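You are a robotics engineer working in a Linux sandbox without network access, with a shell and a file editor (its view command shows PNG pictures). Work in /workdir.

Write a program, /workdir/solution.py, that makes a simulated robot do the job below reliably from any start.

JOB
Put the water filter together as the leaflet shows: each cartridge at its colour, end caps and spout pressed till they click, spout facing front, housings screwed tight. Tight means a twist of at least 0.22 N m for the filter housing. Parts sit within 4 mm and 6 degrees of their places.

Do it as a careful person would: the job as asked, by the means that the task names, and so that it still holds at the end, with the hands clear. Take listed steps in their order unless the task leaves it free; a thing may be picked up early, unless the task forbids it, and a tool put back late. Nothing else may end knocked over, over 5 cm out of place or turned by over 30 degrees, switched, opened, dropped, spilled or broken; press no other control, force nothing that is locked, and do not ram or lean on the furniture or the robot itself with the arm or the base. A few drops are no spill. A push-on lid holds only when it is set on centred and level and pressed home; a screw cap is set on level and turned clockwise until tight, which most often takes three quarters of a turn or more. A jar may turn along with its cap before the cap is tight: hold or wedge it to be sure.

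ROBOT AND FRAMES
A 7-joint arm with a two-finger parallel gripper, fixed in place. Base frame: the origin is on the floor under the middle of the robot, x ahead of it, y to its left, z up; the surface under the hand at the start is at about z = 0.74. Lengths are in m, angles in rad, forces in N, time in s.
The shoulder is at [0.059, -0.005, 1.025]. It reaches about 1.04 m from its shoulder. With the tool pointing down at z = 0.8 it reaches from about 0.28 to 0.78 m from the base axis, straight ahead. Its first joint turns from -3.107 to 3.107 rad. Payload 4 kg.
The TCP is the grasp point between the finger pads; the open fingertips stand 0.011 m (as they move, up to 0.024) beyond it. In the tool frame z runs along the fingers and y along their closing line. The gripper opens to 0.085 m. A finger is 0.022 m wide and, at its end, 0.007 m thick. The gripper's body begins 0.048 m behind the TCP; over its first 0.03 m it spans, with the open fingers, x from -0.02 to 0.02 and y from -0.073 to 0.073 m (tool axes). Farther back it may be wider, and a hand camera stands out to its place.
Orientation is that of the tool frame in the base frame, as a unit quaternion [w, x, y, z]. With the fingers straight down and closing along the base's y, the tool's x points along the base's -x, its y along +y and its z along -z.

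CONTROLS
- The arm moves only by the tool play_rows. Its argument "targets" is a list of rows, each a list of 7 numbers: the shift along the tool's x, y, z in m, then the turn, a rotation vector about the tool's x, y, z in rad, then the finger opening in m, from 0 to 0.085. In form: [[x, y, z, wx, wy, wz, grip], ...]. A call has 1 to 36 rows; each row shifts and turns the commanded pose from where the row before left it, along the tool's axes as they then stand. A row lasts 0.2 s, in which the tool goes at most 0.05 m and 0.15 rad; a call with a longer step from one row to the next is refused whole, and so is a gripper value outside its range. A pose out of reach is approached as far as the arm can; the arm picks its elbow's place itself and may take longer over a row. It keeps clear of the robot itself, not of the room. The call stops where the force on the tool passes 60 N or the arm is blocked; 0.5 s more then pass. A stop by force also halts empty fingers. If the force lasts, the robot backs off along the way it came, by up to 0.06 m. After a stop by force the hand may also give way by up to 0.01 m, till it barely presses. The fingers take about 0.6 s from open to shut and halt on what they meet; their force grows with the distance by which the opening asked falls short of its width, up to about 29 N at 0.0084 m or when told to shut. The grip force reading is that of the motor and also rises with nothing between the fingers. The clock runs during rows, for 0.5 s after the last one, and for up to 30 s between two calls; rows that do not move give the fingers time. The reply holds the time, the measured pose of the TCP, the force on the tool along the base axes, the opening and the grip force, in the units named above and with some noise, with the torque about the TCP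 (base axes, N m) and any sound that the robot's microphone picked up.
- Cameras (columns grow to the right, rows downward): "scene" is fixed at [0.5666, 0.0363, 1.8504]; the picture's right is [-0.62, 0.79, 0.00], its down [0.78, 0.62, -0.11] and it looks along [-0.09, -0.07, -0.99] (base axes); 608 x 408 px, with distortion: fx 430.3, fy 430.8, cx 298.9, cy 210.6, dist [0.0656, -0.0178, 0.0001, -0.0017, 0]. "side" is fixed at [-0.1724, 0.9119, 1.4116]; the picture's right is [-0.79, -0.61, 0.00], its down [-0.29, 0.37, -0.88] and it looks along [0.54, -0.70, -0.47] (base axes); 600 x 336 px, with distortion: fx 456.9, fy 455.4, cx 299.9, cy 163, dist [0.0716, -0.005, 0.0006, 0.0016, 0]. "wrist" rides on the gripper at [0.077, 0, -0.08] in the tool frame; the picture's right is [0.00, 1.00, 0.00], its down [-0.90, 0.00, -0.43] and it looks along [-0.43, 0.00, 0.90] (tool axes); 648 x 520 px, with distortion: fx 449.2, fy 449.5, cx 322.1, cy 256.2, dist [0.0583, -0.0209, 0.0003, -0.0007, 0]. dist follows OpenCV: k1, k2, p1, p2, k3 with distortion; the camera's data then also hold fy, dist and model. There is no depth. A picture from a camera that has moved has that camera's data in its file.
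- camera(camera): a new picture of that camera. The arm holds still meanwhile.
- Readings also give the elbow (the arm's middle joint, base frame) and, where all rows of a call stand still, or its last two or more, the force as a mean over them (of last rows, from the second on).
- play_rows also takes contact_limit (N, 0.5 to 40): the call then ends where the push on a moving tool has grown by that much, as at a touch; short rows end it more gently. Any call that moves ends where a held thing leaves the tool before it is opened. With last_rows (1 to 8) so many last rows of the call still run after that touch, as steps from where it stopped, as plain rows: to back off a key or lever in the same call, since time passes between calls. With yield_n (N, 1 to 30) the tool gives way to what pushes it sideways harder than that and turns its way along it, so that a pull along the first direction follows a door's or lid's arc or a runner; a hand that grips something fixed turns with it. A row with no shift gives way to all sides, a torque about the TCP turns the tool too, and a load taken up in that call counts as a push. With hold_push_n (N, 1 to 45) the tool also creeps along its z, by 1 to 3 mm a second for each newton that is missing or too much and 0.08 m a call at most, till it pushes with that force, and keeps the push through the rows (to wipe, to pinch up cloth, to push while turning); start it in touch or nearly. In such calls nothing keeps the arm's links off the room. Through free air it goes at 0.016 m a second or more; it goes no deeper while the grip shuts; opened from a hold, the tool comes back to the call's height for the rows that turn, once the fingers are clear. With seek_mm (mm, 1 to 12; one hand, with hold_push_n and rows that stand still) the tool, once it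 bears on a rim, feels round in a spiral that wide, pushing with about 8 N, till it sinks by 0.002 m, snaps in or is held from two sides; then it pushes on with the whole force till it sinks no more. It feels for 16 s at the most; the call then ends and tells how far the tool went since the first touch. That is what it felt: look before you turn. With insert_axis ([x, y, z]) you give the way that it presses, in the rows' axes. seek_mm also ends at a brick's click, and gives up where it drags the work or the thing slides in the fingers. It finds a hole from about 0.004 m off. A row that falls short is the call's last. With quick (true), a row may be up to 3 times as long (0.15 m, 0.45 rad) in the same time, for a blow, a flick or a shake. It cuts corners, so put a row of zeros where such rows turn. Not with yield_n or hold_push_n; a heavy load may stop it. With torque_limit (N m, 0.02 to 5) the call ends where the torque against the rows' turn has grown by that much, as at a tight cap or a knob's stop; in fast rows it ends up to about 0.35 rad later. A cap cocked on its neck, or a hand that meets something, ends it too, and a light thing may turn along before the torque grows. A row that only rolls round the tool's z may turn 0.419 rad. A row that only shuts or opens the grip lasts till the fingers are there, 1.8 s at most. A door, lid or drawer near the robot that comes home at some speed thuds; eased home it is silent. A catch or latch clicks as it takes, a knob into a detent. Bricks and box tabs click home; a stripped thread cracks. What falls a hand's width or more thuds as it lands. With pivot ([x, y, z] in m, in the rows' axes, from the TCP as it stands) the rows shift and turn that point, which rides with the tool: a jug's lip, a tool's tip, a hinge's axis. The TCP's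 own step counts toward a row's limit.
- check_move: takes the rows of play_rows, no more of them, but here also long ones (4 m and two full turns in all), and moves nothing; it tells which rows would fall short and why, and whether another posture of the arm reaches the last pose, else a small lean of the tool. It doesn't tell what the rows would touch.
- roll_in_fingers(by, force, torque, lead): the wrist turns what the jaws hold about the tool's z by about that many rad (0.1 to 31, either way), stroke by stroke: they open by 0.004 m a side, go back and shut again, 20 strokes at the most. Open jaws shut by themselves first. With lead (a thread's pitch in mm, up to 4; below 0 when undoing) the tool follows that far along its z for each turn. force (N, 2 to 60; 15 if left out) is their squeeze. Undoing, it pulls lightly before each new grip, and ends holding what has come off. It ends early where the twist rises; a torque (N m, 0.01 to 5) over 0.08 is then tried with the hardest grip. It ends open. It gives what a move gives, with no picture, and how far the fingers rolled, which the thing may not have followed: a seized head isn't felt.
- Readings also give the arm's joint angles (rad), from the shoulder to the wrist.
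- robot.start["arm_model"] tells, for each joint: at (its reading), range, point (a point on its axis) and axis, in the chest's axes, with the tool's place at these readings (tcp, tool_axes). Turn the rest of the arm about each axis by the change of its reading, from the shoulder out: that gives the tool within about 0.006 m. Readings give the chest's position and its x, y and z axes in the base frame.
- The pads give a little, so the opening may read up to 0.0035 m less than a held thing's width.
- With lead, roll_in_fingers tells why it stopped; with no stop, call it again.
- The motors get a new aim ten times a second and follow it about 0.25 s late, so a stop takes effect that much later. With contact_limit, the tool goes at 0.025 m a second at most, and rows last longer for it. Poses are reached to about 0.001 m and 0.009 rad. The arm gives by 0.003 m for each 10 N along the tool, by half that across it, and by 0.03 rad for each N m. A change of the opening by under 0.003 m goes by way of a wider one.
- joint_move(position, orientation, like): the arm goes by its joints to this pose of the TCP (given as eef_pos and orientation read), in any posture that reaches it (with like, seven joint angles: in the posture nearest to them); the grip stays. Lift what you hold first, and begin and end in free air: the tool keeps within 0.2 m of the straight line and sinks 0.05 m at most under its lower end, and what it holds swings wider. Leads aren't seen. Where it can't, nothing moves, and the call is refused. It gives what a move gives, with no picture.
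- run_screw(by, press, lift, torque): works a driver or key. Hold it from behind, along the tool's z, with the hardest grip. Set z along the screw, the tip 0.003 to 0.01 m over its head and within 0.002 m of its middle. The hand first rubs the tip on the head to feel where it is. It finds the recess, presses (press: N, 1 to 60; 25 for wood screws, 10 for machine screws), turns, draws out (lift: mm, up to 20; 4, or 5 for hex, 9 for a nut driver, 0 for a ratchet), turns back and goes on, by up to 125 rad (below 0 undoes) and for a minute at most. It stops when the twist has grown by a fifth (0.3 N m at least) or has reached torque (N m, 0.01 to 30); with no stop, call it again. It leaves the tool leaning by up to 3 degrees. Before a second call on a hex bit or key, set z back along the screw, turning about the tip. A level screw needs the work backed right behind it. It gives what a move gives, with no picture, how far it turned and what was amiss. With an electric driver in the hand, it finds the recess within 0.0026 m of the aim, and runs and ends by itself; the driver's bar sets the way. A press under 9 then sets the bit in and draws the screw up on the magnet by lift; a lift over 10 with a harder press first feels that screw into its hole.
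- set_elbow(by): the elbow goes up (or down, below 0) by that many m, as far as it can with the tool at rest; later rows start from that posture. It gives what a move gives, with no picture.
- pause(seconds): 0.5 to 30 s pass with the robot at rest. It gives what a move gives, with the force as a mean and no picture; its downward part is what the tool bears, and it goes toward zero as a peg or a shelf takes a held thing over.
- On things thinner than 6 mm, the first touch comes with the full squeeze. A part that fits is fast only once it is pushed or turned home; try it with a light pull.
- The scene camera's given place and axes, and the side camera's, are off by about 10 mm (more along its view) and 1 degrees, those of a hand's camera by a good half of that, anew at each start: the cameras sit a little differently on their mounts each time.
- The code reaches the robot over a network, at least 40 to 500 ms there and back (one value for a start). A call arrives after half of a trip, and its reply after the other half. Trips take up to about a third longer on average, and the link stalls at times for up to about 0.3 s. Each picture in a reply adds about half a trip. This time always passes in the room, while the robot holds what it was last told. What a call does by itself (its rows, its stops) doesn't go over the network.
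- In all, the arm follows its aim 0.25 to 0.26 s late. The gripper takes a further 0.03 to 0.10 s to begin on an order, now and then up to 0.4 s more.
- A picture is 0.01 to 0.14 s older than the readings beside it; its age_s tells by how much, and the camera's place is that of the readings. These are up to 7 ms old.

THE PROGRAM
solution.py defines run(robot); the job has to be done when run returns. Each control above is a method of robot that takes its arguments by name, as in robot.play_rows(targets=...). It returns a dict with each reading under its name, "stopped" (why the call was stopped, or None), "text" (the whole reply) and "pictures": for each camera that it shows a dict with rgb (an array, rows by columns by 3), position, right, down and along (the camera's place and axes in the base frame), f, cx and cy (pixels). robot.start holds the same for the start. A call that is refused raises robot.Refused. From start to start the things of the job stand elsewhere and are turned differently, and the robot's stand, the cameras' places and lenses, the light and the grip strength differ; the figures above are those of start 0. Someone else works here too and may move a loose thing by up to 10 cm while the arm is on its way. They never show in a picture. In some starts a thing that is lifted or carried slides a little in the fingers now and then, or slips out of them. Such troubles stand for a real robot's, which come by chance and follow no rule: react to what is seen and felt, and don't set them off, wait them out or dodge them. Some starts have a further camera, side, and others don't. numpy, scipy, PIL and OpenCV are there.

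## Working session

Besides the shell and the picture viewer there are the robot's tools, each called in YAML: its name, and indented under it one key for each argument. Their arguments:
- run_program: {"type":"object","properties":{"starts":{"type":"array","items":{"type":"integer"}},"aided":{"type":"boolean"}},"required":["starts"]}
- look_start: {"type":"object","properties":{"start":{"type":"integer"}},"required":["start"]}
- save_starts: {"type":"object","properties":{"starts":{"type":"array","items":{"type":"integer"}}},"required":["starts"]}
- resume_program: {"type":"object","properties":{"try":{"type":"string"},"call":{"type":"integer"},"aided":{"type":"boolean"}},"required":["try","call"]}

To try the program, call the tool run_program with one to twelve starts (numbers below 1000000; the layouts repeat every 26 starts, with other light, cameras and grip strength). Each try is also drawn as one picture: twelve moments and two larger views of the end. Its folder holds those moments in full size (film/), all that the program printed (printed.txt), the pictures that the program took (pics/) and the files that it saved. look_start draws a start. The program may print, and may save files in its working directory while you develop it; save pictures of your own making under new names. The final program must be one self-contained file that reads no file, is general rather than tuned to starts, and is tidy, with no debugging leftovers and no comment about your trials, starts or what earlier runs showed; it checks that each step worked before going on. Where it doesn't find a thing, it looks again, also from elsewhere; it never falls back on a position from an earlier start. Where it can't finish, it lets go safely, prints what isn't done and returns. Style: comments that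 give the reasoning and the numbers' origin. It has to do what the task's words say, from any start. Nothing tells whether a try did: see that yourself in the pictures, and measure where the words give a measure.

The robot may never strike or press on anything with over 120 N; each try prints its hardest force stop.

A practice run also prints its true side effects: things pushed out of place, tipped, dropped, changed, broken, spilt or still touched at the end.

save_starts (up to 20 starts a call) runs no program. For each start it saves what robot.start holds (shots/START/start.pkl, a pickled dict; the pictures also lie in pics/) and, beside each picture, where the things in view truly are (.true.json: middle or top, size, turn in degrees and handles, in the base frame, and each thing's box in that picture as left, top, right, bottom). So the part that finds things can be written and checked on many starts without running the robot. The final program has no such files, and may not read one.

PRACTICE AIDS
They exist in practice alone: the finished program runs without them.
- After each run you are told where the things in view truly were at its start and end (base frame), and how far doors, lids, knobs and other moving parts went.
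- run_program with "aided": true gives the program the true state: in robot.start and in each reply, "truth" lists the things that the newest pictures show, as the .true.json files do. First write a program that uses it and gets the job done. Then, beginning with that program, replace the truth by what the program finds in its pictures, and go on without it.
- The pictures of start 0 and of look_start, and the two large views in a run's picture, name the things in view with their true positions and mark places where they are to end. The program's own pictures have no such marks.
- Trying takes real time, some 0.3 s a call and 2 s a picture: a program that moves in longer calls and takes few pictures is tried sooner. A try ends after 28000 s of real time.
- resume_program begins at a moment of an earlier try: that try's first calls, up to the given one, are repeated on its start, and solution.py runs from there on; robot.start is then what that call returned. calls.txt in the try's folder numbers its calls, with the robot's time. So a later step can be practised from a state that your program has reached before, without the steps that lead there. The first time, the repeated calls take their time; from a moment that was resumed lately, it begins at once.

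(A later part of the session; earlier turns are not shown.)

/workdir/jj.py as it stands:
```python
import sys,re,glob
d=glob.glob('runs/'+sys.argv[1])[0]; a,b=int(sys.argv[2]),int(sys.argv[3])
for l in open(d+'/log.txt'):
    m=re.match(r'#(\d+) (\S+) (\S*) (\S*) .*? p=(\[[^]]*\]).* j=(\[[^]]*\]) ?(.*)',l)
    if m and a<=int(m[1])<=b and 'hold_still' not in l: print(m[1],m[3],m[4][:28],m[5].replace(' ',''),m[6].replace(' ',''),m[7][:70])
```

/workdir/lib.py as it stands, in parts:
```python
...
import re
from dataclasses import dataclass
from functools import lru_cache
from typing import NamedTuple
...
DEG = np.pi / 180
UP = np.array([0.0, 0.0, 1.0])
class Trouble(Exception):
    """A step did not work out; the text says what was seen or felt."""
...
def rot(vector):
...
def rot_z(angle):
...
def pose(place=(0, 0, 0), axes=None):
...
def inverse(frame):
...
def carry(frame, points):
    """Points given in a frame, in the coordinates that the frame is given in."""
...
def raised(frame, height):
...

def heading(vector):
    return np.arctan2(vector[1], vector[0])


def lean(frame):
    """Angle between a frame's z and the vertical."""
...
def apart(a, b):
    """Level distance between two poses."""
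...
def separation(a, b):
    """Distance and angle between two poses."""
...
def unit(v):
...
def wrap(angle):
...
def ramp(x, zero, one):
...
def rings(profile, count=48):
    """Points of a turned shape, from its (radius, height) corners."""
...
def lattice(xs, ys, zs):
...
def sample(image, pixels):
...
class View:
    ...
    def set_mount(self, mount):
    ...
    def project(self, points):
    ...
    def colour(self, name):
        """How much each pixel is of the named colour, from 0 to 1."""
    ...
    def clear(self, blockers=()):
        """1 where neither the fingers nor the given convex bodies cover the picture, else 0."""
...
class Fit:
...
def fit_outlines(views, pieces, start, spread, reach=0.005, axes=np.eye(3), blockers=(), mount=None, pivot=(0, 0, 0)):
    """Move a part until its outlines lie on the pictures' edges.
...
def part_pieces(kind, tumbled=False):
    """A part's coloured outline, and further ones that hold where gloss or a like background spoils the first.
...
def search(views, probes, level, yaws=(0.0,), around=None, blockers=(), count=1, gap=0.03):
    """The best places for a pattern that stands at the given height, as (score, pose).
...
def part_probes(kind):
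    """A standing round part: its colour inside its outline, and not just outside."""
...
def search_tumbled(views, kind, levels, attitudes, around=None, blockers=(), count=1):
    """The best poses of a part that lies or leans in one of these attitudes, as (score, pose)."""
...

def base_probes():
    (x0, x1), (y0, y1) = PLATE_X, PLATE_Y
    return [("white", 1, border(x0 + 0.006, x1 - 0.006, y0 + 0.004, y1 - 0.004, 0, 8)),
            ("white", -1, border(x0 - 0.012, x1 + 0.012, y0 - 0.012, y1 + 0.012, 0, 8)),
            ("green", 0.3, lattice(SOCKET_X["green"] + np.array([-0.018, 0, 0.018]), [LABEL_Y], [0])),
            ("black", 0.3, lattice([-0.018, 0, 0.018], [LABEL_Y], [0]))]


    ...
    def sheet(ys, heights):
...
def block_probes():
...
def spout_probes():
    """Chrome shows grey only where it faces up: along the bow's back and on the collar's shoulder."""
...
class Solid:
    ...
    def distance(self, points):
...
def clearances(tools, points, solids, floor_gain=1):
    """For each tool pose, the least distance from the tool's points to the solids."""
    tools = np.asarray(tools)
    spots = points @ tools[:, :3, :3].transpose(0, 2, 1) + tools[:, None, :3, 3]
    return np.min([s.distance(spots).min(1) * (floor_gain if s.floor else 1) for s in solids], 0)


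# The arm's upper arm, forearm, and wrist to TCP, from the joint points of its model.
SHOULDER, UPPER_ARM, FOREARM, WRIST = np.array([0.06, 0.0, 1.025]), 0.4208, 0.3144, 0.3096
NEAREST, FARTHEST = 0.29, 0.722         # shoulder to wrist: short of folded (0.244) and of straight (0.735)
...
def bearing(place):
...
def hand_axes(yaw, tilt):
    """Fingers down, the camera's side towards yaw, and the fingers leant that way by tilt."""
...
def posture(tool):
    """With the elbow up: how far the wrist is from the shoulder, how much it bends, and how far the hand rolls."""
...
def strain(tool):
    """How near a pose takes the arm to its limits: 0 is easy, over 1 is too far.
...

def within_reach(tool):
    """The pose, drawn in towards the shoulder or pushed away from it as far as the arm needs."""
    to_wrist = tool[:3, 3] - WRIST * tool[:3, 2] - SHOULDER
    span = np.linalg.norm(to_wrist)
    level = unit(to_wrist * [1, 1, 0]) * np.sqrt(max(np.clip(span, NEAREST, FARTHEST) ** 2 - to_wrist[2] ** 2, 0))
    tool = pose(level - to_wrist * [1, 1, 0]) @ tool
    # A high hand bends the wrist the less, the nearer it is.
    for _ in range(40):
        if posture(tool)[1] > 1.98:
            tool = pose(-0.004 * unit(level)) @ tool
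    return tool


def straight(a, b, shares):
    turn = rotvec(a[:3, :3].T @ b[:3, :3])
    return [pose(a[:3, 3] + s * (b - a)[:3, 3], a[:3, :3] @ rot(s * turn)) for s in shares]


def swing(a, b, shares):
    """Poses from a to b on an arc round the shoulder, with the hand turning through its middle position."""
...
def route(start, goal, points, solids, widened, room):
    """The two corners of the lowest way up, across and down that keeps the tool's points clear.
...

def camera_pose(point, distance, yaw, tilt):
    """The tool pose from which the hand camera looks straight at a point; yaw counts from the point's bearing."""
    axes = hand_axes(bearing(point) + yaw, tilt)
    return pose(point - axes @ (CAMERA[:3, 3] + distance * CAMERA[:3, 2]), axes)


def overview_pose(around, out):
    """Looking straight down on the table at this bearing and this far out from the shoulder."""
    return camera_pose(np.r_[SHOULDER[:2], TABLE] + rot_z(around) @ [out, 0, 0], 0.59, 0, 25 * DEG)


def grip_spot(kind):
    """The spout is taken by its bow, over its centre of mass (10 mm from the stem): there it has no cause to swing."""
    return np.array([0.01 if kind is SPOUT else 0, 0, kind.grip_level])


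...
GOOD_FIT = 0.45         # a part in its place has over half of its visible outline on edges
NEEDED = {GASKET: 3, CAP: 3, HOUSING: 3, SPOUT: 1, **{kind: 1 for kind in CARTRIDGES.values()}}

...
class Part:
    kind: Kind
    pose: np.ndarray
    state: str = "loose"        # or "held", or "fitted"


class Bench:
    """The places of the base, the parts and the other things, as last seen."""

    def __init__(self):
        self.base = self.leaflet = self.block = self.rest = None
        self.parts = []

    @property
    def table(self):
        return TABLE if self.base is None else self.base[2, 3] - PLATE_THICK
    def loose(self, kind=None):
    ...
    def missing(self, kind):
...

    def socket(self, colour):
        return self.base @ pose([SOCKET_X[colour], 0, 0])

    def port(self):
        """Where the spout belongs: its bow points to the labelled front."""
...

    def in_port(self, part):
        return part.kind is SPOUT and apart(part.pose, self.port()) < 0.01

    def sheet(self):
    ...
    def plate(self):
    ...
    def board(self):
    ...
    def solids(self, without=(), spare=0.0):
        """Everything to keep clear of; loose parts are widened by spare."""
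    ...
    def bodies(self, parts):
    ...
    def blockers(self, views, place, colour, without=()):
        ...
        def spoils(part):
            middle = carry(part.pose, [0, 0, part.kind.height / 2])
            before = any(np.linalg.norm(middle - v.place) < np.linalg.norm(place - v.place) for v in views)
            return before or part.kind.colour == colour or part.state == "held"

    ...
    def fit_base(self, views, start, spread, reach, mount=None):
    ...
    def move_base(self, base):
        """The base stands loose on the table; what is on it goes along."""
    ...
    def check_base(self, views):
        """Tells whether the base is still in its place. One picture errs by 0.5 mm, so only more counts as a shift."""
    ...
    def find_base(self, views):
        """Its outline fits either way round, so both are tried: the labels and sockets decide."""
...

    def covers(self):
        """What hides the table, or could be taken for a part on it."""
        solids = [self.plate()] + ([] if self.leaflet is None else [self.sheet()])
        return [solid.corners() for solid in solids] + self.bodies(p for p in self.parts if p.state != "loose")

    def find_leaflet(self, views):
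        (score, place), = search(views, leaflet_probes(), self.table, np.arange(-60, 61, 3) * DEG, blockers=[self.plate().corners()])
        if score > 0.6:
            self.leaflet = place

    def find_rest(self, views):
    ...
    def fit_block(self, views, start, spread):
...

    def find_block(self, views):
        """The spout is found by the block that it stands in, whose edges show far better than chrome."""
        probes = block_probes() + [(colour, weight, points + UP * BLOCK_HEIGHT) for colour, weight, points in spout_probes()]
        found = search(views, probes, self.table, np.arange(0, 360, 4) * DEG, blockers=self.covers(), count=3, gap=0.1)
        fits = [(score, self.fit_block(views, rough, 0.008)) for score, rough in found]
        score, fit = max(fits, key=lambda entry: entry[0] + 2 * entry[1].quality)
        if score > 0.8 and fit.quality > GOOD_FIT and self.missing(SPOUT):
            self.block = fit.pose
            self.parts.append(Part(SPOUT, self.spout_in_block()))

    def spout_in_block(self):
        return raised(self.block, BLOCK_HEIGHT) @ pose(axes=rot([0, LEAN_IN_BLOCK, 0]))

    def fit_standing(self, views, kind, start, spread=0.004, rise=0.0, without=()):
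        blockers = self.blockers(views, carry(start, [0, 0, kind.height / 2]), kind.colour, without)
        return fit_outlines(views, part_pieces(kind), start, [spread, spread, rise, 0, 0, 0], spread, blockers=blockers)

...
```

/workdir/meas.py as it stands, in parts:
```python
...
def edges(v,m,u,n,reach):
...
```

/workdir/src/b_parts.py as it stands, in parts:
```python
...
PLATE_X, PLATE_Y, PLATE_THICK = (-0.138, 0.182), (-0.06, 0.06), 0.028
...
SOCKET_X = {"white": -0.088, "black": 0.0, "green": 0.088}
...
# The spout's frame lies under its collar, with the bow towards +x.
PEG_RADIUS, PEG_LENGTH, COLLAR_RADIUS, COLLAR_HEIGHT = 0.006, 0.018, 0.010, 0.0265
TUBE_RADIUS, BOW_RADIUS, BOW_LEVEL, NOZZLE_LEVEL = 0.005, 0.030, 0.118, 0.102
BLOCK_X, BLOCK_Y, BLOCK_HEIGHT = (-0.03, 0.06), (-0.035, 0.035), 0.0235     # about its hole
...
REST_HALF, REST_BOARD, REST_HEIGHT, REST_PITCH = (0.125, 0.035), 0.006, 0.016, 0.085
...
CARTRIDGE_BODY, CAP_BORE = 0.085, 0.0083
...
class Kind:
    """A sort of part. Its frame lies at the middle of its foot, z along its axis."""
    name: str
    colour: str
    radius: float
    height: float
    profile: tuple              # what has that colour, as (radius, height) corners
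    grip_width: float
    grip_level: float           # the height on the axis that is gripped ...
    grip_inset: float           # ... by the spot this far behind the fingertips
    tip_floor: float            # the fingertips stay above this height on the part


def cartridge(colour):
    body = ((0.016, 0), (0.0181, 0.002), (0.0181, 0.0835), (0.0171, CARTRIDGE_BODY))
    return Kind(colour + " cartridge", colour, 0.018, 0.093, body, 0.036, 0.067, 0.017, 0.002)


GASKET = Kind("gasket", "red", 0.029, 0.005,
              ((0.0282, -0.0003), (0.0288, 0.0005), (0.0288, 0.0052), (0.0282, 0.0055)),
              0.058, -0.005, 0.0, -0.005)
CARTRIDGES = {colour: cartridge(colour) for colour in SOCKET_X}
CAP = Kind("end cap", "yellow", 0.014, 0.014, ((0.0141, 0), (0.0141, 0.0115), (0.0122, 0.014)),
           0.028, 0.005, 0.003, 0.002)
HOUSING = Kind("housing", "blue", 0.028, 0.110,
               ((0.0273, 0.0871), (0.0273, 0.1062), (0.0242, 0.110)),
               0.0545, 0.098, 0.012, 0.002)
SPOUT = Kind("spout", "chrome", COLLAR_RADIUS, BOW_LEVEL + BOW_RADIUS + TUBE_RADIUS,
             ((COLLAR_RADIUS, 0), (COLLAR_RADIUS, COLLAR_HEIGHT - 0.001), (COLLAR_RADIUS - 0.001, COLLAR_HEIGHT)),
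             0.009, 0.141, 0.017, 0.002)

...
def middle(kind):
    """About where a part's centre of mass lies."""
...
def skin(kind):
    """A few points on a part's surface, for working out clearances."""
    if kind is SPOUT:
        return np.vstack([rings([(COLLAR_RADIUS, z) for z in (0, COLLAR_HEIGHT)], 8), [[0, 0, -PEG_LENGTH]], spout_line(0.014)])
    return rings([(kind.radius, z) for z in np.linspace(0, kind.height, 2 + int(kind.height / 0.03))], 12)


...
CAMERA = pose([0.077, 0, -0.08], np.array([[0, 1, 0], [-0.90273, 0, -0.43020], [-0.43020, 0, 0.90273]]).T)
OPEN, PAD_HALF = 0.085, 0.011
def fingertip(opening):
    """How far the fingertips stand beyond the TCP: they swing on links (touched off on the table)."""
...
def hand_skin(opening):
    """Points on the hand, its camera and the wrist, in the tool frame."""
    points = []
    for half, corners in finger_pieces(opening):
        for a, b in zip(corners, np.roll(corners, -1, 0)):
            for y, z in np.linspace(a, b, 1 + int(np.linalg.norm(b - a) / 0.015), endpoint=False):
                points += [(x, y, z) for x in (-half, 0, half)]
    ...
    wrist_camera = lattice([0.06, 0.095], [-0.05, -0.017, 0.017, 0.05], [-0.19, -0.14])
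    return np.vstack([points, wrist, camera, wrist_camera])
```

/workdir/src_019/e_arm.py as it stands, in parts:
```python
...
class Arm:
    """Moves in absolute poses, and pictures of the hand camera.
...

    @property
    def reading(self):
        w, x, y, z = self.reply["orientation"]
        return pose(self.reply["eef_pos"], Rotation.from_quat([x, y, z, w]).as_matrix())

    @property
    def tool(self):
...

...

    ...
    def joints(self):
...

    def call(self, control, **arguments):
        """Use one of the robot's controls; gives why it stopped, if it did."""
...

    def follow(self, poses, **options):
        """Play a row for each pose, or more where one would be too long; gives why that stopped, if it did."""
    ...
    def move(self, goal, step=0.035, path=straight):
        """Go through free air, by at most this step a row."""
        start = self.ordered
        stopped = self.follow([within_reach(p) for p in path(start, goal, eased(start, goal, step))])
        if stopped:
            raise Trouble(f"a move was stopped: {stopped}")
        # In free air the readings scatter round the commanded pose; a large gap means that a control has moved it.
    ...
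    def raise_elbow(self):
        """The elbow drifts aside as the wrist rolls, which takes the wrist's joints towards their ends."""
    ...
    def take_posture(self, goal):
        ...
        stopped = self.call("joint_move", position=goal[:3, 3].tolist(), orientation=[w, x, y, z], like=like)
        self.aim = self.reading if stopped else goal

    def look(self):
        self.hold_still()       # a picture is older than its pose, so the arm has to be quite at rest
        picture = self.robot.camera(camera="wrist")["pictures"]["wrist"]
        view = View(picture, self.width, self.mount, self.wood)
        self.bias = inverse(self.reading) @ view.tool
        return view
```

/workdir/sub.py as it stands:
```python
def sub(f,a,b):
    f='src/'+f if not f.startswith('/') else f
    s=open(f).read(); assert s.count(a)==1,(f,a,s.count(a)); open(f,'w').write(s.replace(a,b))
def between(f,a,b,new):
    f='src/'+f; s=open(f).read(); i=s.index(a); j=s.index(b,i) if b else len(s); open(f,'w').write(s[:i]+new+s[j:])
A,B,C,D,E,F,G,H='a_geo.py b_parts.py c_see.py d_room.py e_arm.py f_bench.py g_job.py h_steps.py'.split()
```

View /workdir/v/a.png

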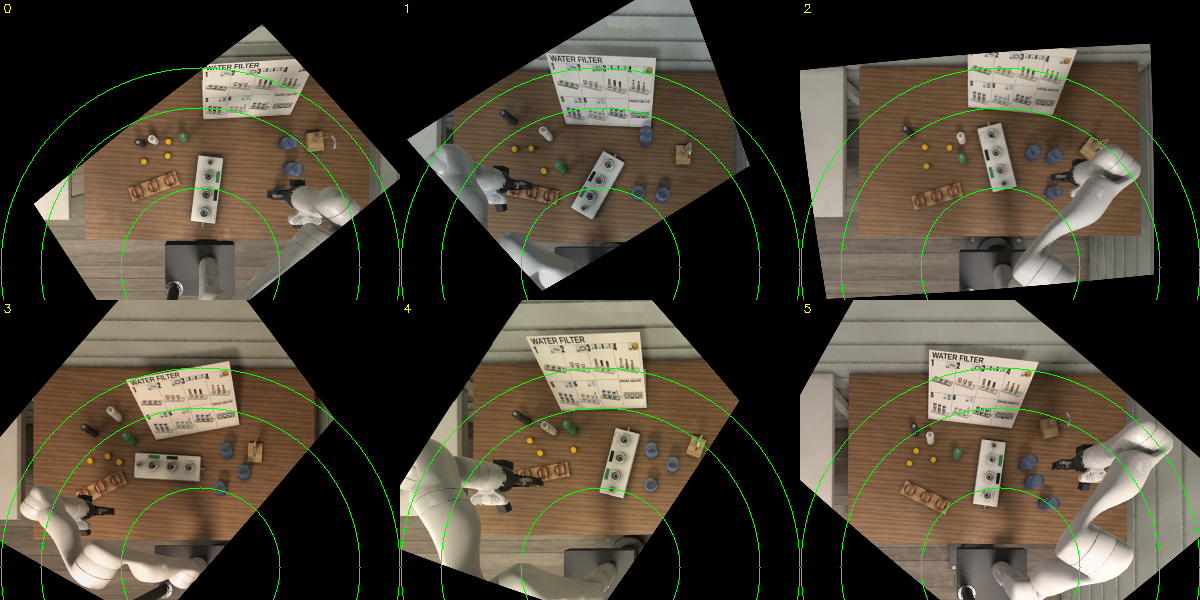

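```bash
cd /workdir; python3 - <<'E'
from sub import *
# ---- a_geo
sub(A,'''def heading(vector):''','''def turned(frame, point, turn):
    """A frame turned by a rotation vector about one of its own points, both in its own axes."""
    return frame @ pose(point, rot(turn)) @ pose(-np.asarray(point))


def turn_onto(a, b):
    """The least turn that takes one direction onto another."""
    axis = np.cross(a, b)
    return rot(unit(axis) * np.arctan2(np.linalg.norm(axis), a @ b))


def heading(vector):''')
sub(A,'from dataclasses import dataclass\n','from contextlib import suppress\nfrom dataclasses import dataclass\n')
# ---- b_parts
sub(B,'0.006, 0.018, 0.010, 0.0265','0.006, 0.018, 0.010, 0.028')
sub(B,'''    tip_floor: float            # the fingertips stay above this height on the part
''','''    tip_floor: float            # the fingertips stay above this height on the part
    side_holds: tuple           # where it can be taken once it has fallen over, as (height, width)
''')
sub(B,'0.067, 0.017, 0.002)','0.067, 0.017, 0.002,\n                ((0.045, 0.036), (0.068, 0.036), (0.022, 0.036)))')
sub(B,'0.058, -0.005, 0.0, -0.005)','0.058, -0.005, 0.0, -0.005, ((0.0025, 0.058),))')
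sub(B,'0.028, 0.005, 0.003, 0.002)','0.028, 0.005, 0.003, 0.002, ((0.006, 0.028),))')
sub(B,'0.0545, 0.098, 0.012, 0.002)','0.0545, 0.098, 0.012, 0.002, ((0.055, 0.053), (0.097, 0.0545), (0.025, 0.053)))')
sub(B,'0.009, 0.141, 0.017, 0.002)','0.009, 0.141, 0.017, 0.002, ((0.016, 0.02), (0.07, 0.009)))')
sub(B,'''    return np.vstack([points, wrist, camera, wrist_camera])''','''    palm = lattice([-0.02, 0, 0.02], [-0.015, 0, 0.015], [-0.048])
    return np.vstack([points, palm, wrist, camera, wrist_camera])''')
# ---- c_see
sub(C,'''def base_probes():''','''def band_score(views, frame):
    """How well a housing's wall is blue and clear where it should be: its top band is 10 mm wider than its foot band."""
    marks = np.array([(-0.005, -1), (0.007, 1), (0.018, -2), (0.082, -1), (0.092, 2), (0.102, 1)])
    score = 0
    for view in views:
        wall = unit(carry(inverse(frame), view.place) * [1, 1, 0]) * HOUSING.radius + marks[:, :1] * UP
        score += sample(view.colour("blue"), view.project(carry(frame, wall))[None])[0] @ marks[:, 1] / 4
    return score / len(views)


def base_probes():''')
sub(C,'''    if kind is SPOUT:
        line = carry''','''    if kind is SPOUT:
        line = carry''')
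# ---- d_room
between(D,'def within_reach','def straight','''def within_reach(tool):
    """The pose, drawn in towards the shoulder or pushed away from it as far as the arm needs."""
    to_wrist = tool[:3, 3] - WRIST * tool[:3, 2] - SHOULDER
    span = np.linalg.norm(to_wrist)
    level = unit(to_wrist * [1, 1, 0]) * np.sqrt(max(np.clip(span, NEAREST, FARTHEST) ** 2 - to_wrist[2] ** 2, 0))
    tool = pose(level - to_wrist * [1, 1, 0]) @ tool
    # The nearer the hand, the less the wrist bends.
    for _ in range(40):
        span, bend, roll = posture(tool)
        if bend <= 1.98 and (bend >= 0.2 and roll <= 2.6 or span > 0.6):
            break
        tool = pose((-0.004 if bend > 1.98 else 0.004) * unit(level)) @ tool
    return tool


''')
between(D,'def camera_pose','def overview_pose','''def camera_pose(point, distance, yaw, tilt, aside=0.0):
    """The tool pose from which the hand camera looks at a point, straight or from aside; yaw counts from the point's bearing."""
    axes = hand_axes(bearing(point) + yaw, tilt)
    return pose(point - axes @ (CAMERA[:3, 3] + distance * CAMERA[:3, 2] + aside * CAMERA[:3, 0]), axes)


''')
between(D,'def grip_spot',None,'''# ---------------------------------------------------------------- grips

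class Grip(NamedTuple):
    tool: np.ndarray            # the tool's pose in the part's frame
    width: float
    opening: float              # on the way there


def grip_spot(kind):
    """The spout is taken by its bow, about over its centre of mass: there it has the least cause to swing."""
    return np.array([middle(kind)[0], 0, kind.grip_level])


def tip_corners(opening):
    return lattice([-PAD_HALF, PAD_HALF], [-opening / 2, opening / 2], [fingertip(opening)])


def tip_level(tool, opening):
    """The height of the fingertips' lowest corner."""
    return carry(tool, tip_corners(opening))[:, 2].min()


def top_grip(kind, yaw, tilt, floor):
    """A grip on an upright part, with the fingertips above this height on it."""
    axes, tip = hand_axes(yaw, tilt), fingertip(kind.grip_width)
    tool = pose(grip_spot(kind) - axes[:, 2] * (tip - kind.grip_inset), axes)
    return Grip(raised(tool, max(0, floor - tip_level(tool, kind.grip_width))), kind.grip_width, min(kind.grip_width + 0.02, OPEN))


def side_grip(kind, level, width, axes, floors):
    """The grip at this height on a fallen part that covers most of it with the pads, and the share covered.

    floors are (down, depth) in the part's frame: what it lies on now, and what it is to be set on.
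    """
    tip, spot = fingertip(width), np.array([0, 0, level])
    shifts = lattice(np.arange(-8, 9, 2) * 0.001, [0], np.arange(17, -4, -2) * 0.001 - tip)
    touch = lattice([0], [0], np.linspace(-1, 1, 7) * min(0.008, 0.4 * kind.height)) @ axes - shifts[:, None]
    cover = (ramp(PAD_HALF - abs(touch[..., 0]), 0, 0.005) * ramp(tip - touch[..., 2], 0, 0.005)).mean(1)
    corners = spot + (shifts[:, None] + tip_corners(width)) @ axes.T
    for down, depth in floors:
        cover *= (corners @ down).max(1) < depth - 0.001
    best = (cover - abs(shifts[:, 0])).argmax()
    return Grip(pose(spot + axes @ shifts[best], axes), width, width + 0.014), cover[best]


def lowest(kind, down):
    """How far a part reaches in this direction of its own frame."""
    return (skin(kind) @ down).max()


def between_pads(kind, held):
    """A part's pose in the tool frame, once the closing fingers have centred it and turned it flat to the pads."""
    axis = held[:3, 2]
    if abs(axis[1]) > 0.7:
        return held
    axes = turn_onto(axis, unit(axis * [1, 0, 1])) @ held[:3, :3]
    if kind is SPOUT and abs(axes[1, 1]) > 0.8:
        axes = turn_onto(axes[:, 1], unit(axes[:, 1] * [0, 1, 0])) @ axes
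    return pose(held[:3, 3] * [1, 0, 1], axes)


def backed_off(kind, frame, tool, width):
    """The tool drawn back along its fingers till they are 10 mm over the part, or well beside a tall one."""
    top = carry(frame, skin(kind))[:, 2].max()
    way = max(top + 0.01 - tip_level(tool, width), 0) / -tool[2, 2]
    return tool @ pose([0, 0, -way if way < 0.13 else -0.07])


def awkwardness(kind, frame, grip, lift, solids, slack=0.0):
    """A cost for holding a part at this frame, lifting it, and coming or going with open fingers.

    A plan is made without slack, so that it is still allowed with it when things turn out a little different.
    """
    tool = raised(frame @ grip.tool, 0.005 * slack)
    if tool[2, 2] > -0.4:
        return np.inf
    above, back = raised(tool, lift), backed_off(kind, frame, tool, grip.width)
    effort = max(strain(tool), strain(above), strain(back))
    if effort > 1 + 0.1 * slack:
        return np.inf
    points = np.vstack([hand_skin(grip.opening), hand_skin(grip.width)])      # closing fingers grow longer
    gap = clearances([above, *straight(tool, back, [0, 0.33, 0.67, 1])], points, solids, floor_gain=8).min()
    if gap < 0.002 * (1 - slack):
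        return np.inf
    return effort ** 2 + 3 * ramp(gap, 0.02, 0) ** 2 + 0.05 * abs(wrap(heading(tool[:, 0]) - bearing(tool[:3, 3])))
''')
sub(D,'''    tools = np.asarray(tools)
    spots = points @ tools[:, :3, :3].transpose(0, 2, 1) + tools[:, None, :3, 3]
    return np.min([s.distance(spots).min(1) * (floor_gain if s.floor else 1) for s in solids], 0)''','''    tools = np.asarray(tools)
    spots = points @ tools[:, :3, :3].transpose(0, 2, 1) + tools[:, None, :3, 3]
    low, high = spots.min((0, 1)), spots.max((0, 1))
    near = [s for s in solids if np.linalg.norm(np.clip(s.frame[:3, 3], low, high) - s.frame[:3, 3]) < np.linalg.norm(s.half) + 0.05]
    return np.min([s.distance(spots).min(1) * (floor_gain if s.floor else 1) for s in near] + [np.full(len(tools), 0.05)], 0)''')
sub(D,'''the least distance from the tool's points to the solids."""''','''the least distance from the tool's points to the solids, up to 0.05 m."""''')
# ---- e_arm
sub(E,'''    def call(self, control''','''    @property
    def twisted(self):
        """The wrist has flipped or the elbow hangs far out, so that reach is no longer as posture() works it out."""
        return self.joints[5] < 0 or abs(self.joints[2]) > 1.2

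    def call(self, control''')
sub(E,'''        self.aim = self.reading if stopped else goal
''','''        self.aim = self.reading if stopped else goal

    def untwist(self):
        """A change of posture swings the hand about, so it is made well over all things on the table."""
        with suppress(Trouble):
            self.move(raised(self.ordered, max(0.02, 1.12 - self.tool[2, 3])))
        self.take_posture(overview_pose(bearing(self.tool[:3, 3]), 0.6))
''')
E
grep -n "like = " src/e_arm.py; python3 jj.py 019_start6 1 8
```

```text
116:        like = [bearing(goal[:3, 3]), *ELBOW_UP[1:]]
1  move<set_out<attempt [307.3,357.4,1119.8] [0.9,0.3,-0.1,1.3,0.0,1.6,2.2] 
2 joint_move take_posture<set_out<attempt [628.8,-0.6,1225.1] [0.2,0.3,0.3,1.0,-0.1,1.4,0.1] 
5  move<travel<overview [525.2,-326.6,1225.7] [-0.3,0.3,0.5,1.0,-0.2,1.4,0.1] 
8  move<travel<overview [525.9,326.1,1224.0] [0.6,0.3,0.1,1.0,-0.0,1.4,0.0] 
```

```bash
cd /workdir; sed -i 's/abs(self.joints\[2\]) > 1.2/abs(self.joints[2]) > 1.5/' src/e_arm.py; python3 - <<'E'
from sub import *
sub(F,'''    state: str = "loose"        # or "held", or "fitted"
''','''    state: str = "loose"        # or "held", or "fitted"

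    @property
    def upright(self):
        return lean(self.pose) < 10 * DEG

    @property
    def centre(self):
        return carry(self.pose, middle(self.kind))
''')
sub(F,'''        self.parts = []

''','''        self.parts = []
        self.bare = []          # spots that showed nothing but table

''')
sub(F,'''    def in_port(self, part):
        return part.kind is SPOUT and apart(part.pose, self.port()) < 0.01
''','''    def seat(self, kind, colour):
        """Where a round part belongs: a housing ends up on its gasket."""
        return raised(self.socket(colour), {CAP: CARTRIDGE_BODY, HOUSING: GASKET.height}.get(kind, 0))

    def in_seat(self, part, colour):
        """A cap that has not clicked, or a housing that is not screwed on, stands up to 12 mm high."""
        seat, spare = self.seat(part.kind, colour), 0.012 if part.kind in (CAP, HOUSING) else 0.003
        belongs = part.kind in (GASKET, CARTRIDGES[colour], CAP, HOUSING)
        return belongs and part.upright and apart(part.pose, seat) < 0.004 and -0.003 < part.pose[2, 3] - seat[2, 3] < spare

    def fitted(self, kind, colour):
        return next((p for p in self.parts if p.kind is kind and p.state == "fitted" and apart(p.pose, self.socket(colour)) < 0.01), None)

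    def in_port(self, part):
        return part.kind is SPOUT and part.upright and apart(part.pose, self.port()) < 0.01
''')
sub(F,'''            middle = carry(part.pose, [0, 0, part.kind.height / 2])
            before = any(np.linalg.norm(middle - v.place) <''','''            before = any(np.linalg.norm(part.centre - v.place) <''')
between(F,'    def covers(self):','    def find_leaflet','''    def covers(self):
        """What hides the table, or could be taken for a part on it."""
        return [solid.corners() for solid in [self.plate()] + ([] if self.leaflet is None else [self.sheet()])]

''')
between(F,'    def find_block','    def spout_in_block','''    def find_block(self, views):
        """The spout is first found by the block that it stands in, whose edges show far better than chrome."""
        probes = block_probes() + [(colour, weight, points + UP * BLOCK_HEIGHT) for colour, weight, points in spout_probes()]
        found = search(views, probes, self.table, np.arange(0, 360, 4) * DEG, blockers=self.covers(), count=3, gap=0.1)
        fits = [(score, self.fit_block(views, rough, 0.008)) for score, rough in found]
        score, fit = max(fits, key=lambda entry: entry[0] + 2 * entry[1].quality)
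        if score > 0.8 and fit.quality > GOOD_FIT:
            self.block = fit.pose
            self.parts.append(Part(SPOUT, self.spout_in_block()))

''')
between(F,'    def fit_standing',None,'''    def fit_in_place(self, views, part, spread, rise=0.0):
        """Fit a part that may have shifted but keeps its attitude."""
        blockers = self.blockers(views, part.centre, part.kind.colour, [part])
        return fit_outlines(views, part_pieces(part.kind, not part.upright), part.pose, [spread, spread, rise, 0, 0, 0], spread, blockers=blockers)

    def has_room(self, part):
        """No two parts are in the same place."""
        return all(np.linalg.norm(part.centre - p.centre) > 0.025 for p in self.parts if p.kind is part.kind and p.state != "held")

    def find_standing(self, views, kind):
        """Add the missing parts of a kind that stand on the table, or lie on the gaskets' rest."""
        found = []
        for level in (0, REST_HEIGHT) if kind is GASKET and self.rest is not None else (0,):
            for score, rough in search(views, part_probes(kind), self.table + level, blockers=self.covers(), count=self.missing(kind) + 3):
                on_rest = self.rest is not None and self.board().distance(np.r_[rough[:2, 3], self.table]) < 0.005
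                if on_rest == bool(level):
                    fit = self.fit_in_place(views, Part(kind, rough), 0.006)
                    found.append((score + fit.quality, fit.pose))
        for worth, place in sorted(found, key=lambda entry: -entry[0]):
            if worth > TRUE_WORTH and self.missing(kind) and all(apart(place, p.pose) > 0.8 * (kind.radius + p.kind.radius) for p in self.parts):
                self.parts.append(Part(kind, place))

    def find_bare(self, views):
        """Spots in easy reach with 0.1 m of plain table all round."""
        around = rings([(0.02, 0), (0.06, 0), (0.1, 0)], 12)
        spots = [np.r_[SHOULDER[:2], self.table] + rot_z(a) @ [out, 0, 0]
                 for a in np.arange(-55, 56, 5) * DEG for out in np.arange(0.44, 0.69, 0.04)]
        masks = [view.clear() for view in views]

        def wood_share(spot):
            pixels = [view.project(spot + around)[None] for view in views]
            return np.max([sample(v.colour("wood"), p) * sample(m, p) for v, m, p in zip(views, masks, pixels)], 0).mean()

        self.bare = [spot for spot in spots if wood_share(spot) > 0.85] or self.bare

    def free_spots(self, part, count):
        """The roomiest bare spots, best those that are near the part and at mid reach."""
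        solids = self.solids([part])[1:]
        ranked = sorted(self.bare, key=lambda spot: 0.1 * np.linalg.norm((spot - part.centre)[:2])
                        + 0.3 * abs(np.linalg.norm((spot - SHOULDER)[:2]) - 0.56) - min(0.15, *(s.distance(spot) for s in solids)))
        spots = []
        for spot in ranked:
            if len(spots) < count and min(s.distance(spot) for s in solids) > 0.07 and all(np.linalg.norm(spot - other) > 0.1 for other in spots):
                spots.append(spot)
        return spots

    def take_stock(self, views):
        """Find everything as it is laid out at first; tells whether every part is accounted for."""
        self.parts = []
        self.find_leaflet(views)
        self.find_rest(views)
        self.find_bare(views)
        for kind in NEEDED:
            self.find_block(views) if kind is SPOUT else self.find_standing(views, kind)
        return not any(self.missing(kind) for kind in NEEDED)

    def refit(self, part, views):
        """Fit a loose part near where it was last seen; gives the fit, and corrects the part's place if that is good."""
        if self.in_port(part):
            return self.fit_base(views, self.base, 0.002, 0.004)
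        if part.kind is SPOUT and part.upright:
            fit = self.fit_block(views, self.block, 0.005)
            if fit.quality > GOOD_FIT:
                self.block = fit.pose
                part.pose = self.spout_in_block()
            return fit
        fit = self.fit_in_place(views, part, 0.005)
        fit.quality += CHROME_BONUS * (part.kind is SPOUT)
        # A leaning part was fitted in three close pictures, which one picture can't better by less than 2 mm.
        if fit.quality > GOOD_FIT and (part.upright or apart(fit.pose, part.pose) > 0.002):
            part.pose = fit.pose
        return fit

    # Parts that have fallen or been moved

    def sightings(self, views, kind):
        """The likeliest places of a missing part, standing or lying, on the table or on the base."""
        attitudes = [(90, 90), (90, 270)] if kind is SPOUT else [(0,), (55 if kind is GASKET else 90,)]
        blockers = self.covers()[1:] + self.bodies(p for p in self.parts if p.kind.colour == kind.colour or kind.colour in ("white", "black", "chrome"))
        places = []
        for score, frame in search_tumbled(views, kind, self.table + np.array([0, PLATE_THICK / 2, PLATE_THICK]), attitudes, None, blockers, 3):
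            part = Part(kind, frame)
            if score > 0.25 and self.has_room(part) and all(np.linalg.norm(part.centre - place) > 0.06 for place in places):
                places.append(part.centre)
        return places[:3]

    def identify(self, views, kind, place):
        """Add the part that close pictures show near this place, whichever way it lies; tells whether there is one."""
        if kind is SPOUT:
            attitudes = [(pitch, side + roll) for pitch in (70, 90, 110) for side in (90, 270) for roll in (-40, -20, 0, 20, 40)]
        else:
            attitudes = [(pitch,) for pitch in (0, 25, 50, 70, 90)]
        levels = np.arange(0, 0.05, 0.008).tolist() + [PLATE_THICK + CARTRIDGE_BODY] * (kind is CAP)
        blockers = self.blockers(views, place, kind.colour)
        starts, found = [], []
        for score, frame in search_tumbled(views, kind, self.table + np.array(levels), attitudes, place, blockers):
            if len(starts) < 5 and all(np.dot(separation(frame, other), [1, 0.02]) > 0.008 for _, other in starts):
                starts.append((score, frame))
        for score, frame in starts:
            # The search can't tell one end of a round part from the other; the outlines can.
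            for start in [frame] if kind in (GASKET, SPOUT) else [frame, turned(frame, middle(kind), [np.pi, 0, 0])]:
                fit = fit_outlines(views, part_pieces(kind, True), start, [0.006] * 3 + [0.2, 0.2, 0.2 * (kind is SPOUT)], 0.006,
                                   start[:3, :3], blockers, pivot=middle(kind))
                worth = score + fit.quality + 2 * CHROME_BONUS * (kind is SPOUT)
                # Most things come to rest standing or lying flat.
                rank = fit.quality + 0.3 * score + 0.05 * (abs(np.sin(2 * lean(fit.pose))) < 0.2)
                if worth > TRUE_WORTH and self.has_room(Part(kind, fit.pose)):
                    found.append((rank + (0.3 * band_score(views, fit.pose) if kind is HOUSING else 0), fit.pose))
        if not found:
            return False
        part = Part(kind, max(found, key=lambda entry: entry[0])[1])
        if kind is GASKET and lean(part.pose) > np.pi / 2:
            part.pose = turned(part.pose, middle(kind), [np.pi, 0, 0])
        if part.upright:
            part.pose = pose(part.centre - middle(kind))
            part.pose = self.fit_in_place(views, part, 0.002, 0.002).pose
            part.pose = raised(part.pose, max(0, self.table - part.pose[2, 3]))
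        if any(self.in_seat(part, colour) for colour in SOCKET_X):
            part.state = "fitted"
        self.parts.append(part)
        return True
''')
sub(F,'''NEEDED = {''','''TRUE_WORTH = 1.15       # search score and fit add up to 1.3 or more for a true part, and to under 1 for shadows and the like
CHROME_BONUS = 0.2      # streaks in the chrome draw its edges off, so that its scores are this much lower
NEEDED = {''')
E
cat > src/g_job.py <<'E'


# ---------------------------------------------------------------- getting about, and finding everything

MOVED_BY_OTHERS = 0.1
SLIDE = 0.025           # room under a carried part, should it slide down in the fingers


class Finder:
    """Takes the hand round the table and keeps the bench up to date."""

    def __init__(self, robot):
        self.arm, self.bench = Arm(robot), Bench()
        self.part = None                # what the fingers hold,
        self.grip = None                # how,
        self.hole = None                # and the hole that the spout was last drawn from
        self.fresh = True               # nothing has been handled since all things were last seen

    @property
    def held(self):
        """The held part's pose in the tool frame."""
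        return inverse(self.grip.tool)

    def travel(self, goal, spare=0.0, descend=True):
        arm, bench = self.arm, self.bench
        points = hand_skin(arm.opening)
        if self.part:
            points = np.vstack([hand_skin(self.grip.width), carry(self.held, skin(self.part.kind))])
        for last_try in (False, True):
            a, b = route(arm.ordered, goal, points, bench.solids(), bench.solids(spare=spare), SLIDE if self.part else 0)
            arm.move(a)
            arm.move(b, path=swing)
            arm.raise_elbow()
            if last_try or not arm.twisted:
                break
            arm.untwist()
        if descend:
            arm.move(goal)

    def look(self):
        view = self.arm.look()
        if self.part:
            self.part.pose = view.tool @ self.held
        return view

    def look_at(self, point, distance, yaw, tilt, aside=0.0):
        """A picture from as near this viewpoint as the arm can get with room to spare."""
        solids = self.bench.solids(spare=0.03)
        options = [(abs(y - yaw) + 2 * abs(t - tilt) + 6 * (d - distance), camera_pose(point, d, y, t, aside))
                   for d in distance + np.arange(0, 0.3, 0.04) for y in yaw + np.arange(-60, 61, 15) * DEG
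                   for t in tilt + np.arange(-40, 51, 10) * DEG]
        for _, tool in sorted(options, key=lambda option: option[0]):
            if strain(tool) < 0.8 and posture(tool)[1] > 0.45 and clearances([tool], hand_skin(OPEN), solids)[0] > 0.03:
                self.travel(tool, MOVED_BY_OTHERS)
                return self.look()
        raise Trouble("there is no place to look from")

    def overview(self, bearings, out=0.6):
        """Pictures straight down from 0.59 m over the table: each spans 0.85 by 0.68 m."""
        views = []
        for around in bearings:
            self.travel(within_reach(overview_pose(around * DEG, out)))
            views.append(self.look())
        return views

    def wider_overview(self):
        """From other places, and out to the table's edges."""
        return self.overview([60, 20, -20, -60], 0.42) + self.overview([-45, -15, 15, 45], 0.72)

    def set_out(self):
        arm, bench = self.arm, self.bench
        arm.untwist()
        views = self.overview([0])
        arm.wood = views[0].wood
        views += self.overview([-35, 35])
        bench.base = bench.find_base(views)
        if bench.base is None:
            views += self.wider_overview()
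            bench.base = bench.find_base(views)
        if bench.base is None:
            raise Trouble("the base was not found")
        # Only these two stand high enough to be in the way of the calibration.
        bench.find_leaflet(views)
        bench.find_block(views)
        self.calibrate(views)
        if not bench.take_stock(views):
            bench.take_stock(views + self.wider_overview())

    def calibrate(self, overviews):
        """The camera sits some 7 mm and 0.6 degrees off its nominal seat; views of the base from all round tell how."""
        arm, bench = self.arm, self.bench
        views = [self.look_at(bench.middle(), distance, yaw * DEG, tilt * DEG)
                 for distance, yaw, tilt in ((0.3, 75, 20), (0.3, 0, 45), (0.24, 0, 5), (0.3, -75, 20))]
        fit = bench.fit_base(views + overviews[:1], bench.base, 0.01, 0.015, mount=arm.mount)
        if fit.quality < 0.75:
            raise Trouble("the camera could not be calibrated on the base")
        arm.mount, bench.base = fit.mount, fit.pose
        for view in overviews:
            view.set_mount(arm.mount)

    def look_round(self):
        """Something is not as it was: go up, see what is still in its place, and hunt for the rest."""
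        arm, bench = self.arm, self.bench
        arm.opening = arm.opening if self.part else OPEN
        views = self.overview([-35, 0, 35] if bearing(arm.tool[:3, 3]) < 0 else [35, 0, -35])
        if not bench.check_base(views):
            base = bench.find_base(views)
            if base is None:
                raise Trouble("the base was not found again")
            bench.move_base(base)
            bench.check_base([self.look_at(bench.middle(), 0.4, yaw * DEG, 20 * DEG) for yaw in (-60, 60)])
        bench.find_leaflet(views)
        bench.find_rest(views)
        bench.find_bare(views)
        for part in bench.loose():
            fit = bench.refit(part, views)
            if fit.quality < GOOD_FIT and fit.seen > 0:
                bench.parts.remove(part)
        if not self.hunt(views):
            self.hunt(views + self.wider_overview())
        if bench.missing(SPOUT) and self.hole is not None:
            # It lies nowhere, so it has dropped back; the fingers will tell if not.
            bench.parts.append(Part(SPOUT, self.hole))
        self.fresh = True

    def hunt(self, views):
        """Look closely at whatever might be a missing part; tells whether all are found."""
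        bench = self.bench
        if bench.missing(SPOUT) and self.hole is None:
            bench.find_block(views)
        for kind in NEEDED:
            for place in bench.sightings(views, kind) if bench.missing(kind) else ():
                if bench.missing(kind):
                    with suppress(Trouble):
                        self.examine(kind, place)
        return not any(bench.missing(kind) for kind in NEEDED)

    def examine(self, kind, place):
        """Three close pictures, some 40 degrees apart, give a part's pose however it lies."""
        views = [self.look_at(place, 0.3, 0, tilt * DEG, aside) for tilt, aside in ((5, 0.11), (40, 0), (5, -0.11))]
        if not self.bench.identify(views, kind, place):
            raise Trouble(f"the {kind.name} can't be made out where it should be")

    def look_before_reaching(self, target):
        """Correct a part's place from a new picture, and make sure that those round it have not moved."""
        bench, view = self.bench, self.look()
        for part in bench.loose():
            if part is target or not self.fresh and apart(part.pose, target.pose) < 2 * MOVED_BY_OTHERS:
                before = part.pose
                fit = bench.refit(part, [view])
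                if fit.quality < GOOD_FIT if part is target else fit.seen > 0.6 and fit.quality < 0.3:
                    raise Trouble(f"the {part.kind.name} is not where it was")
                # Seen at the picture's edge, a neighbour is placed less well than it was.
                part.pose = part.pose if part is target else before
E
python3 - <<'E'
from sub import *
sub(F,'''    def socket(self, colour):''','''    def middle(self):
        return carry(self.base, [sum(PLATE_X) / 2, 0, 0])

    def socket(self, colour):''')
sub(E,'''        start = self.ordered
        stopped = self.follow([within''','''        start = self.ordered
        if np.dot(separation(start, goal), [1, 0.1]) < 0.001:
            return
        stopped = self.follow([within''')
E
```

```text
(no output)
```

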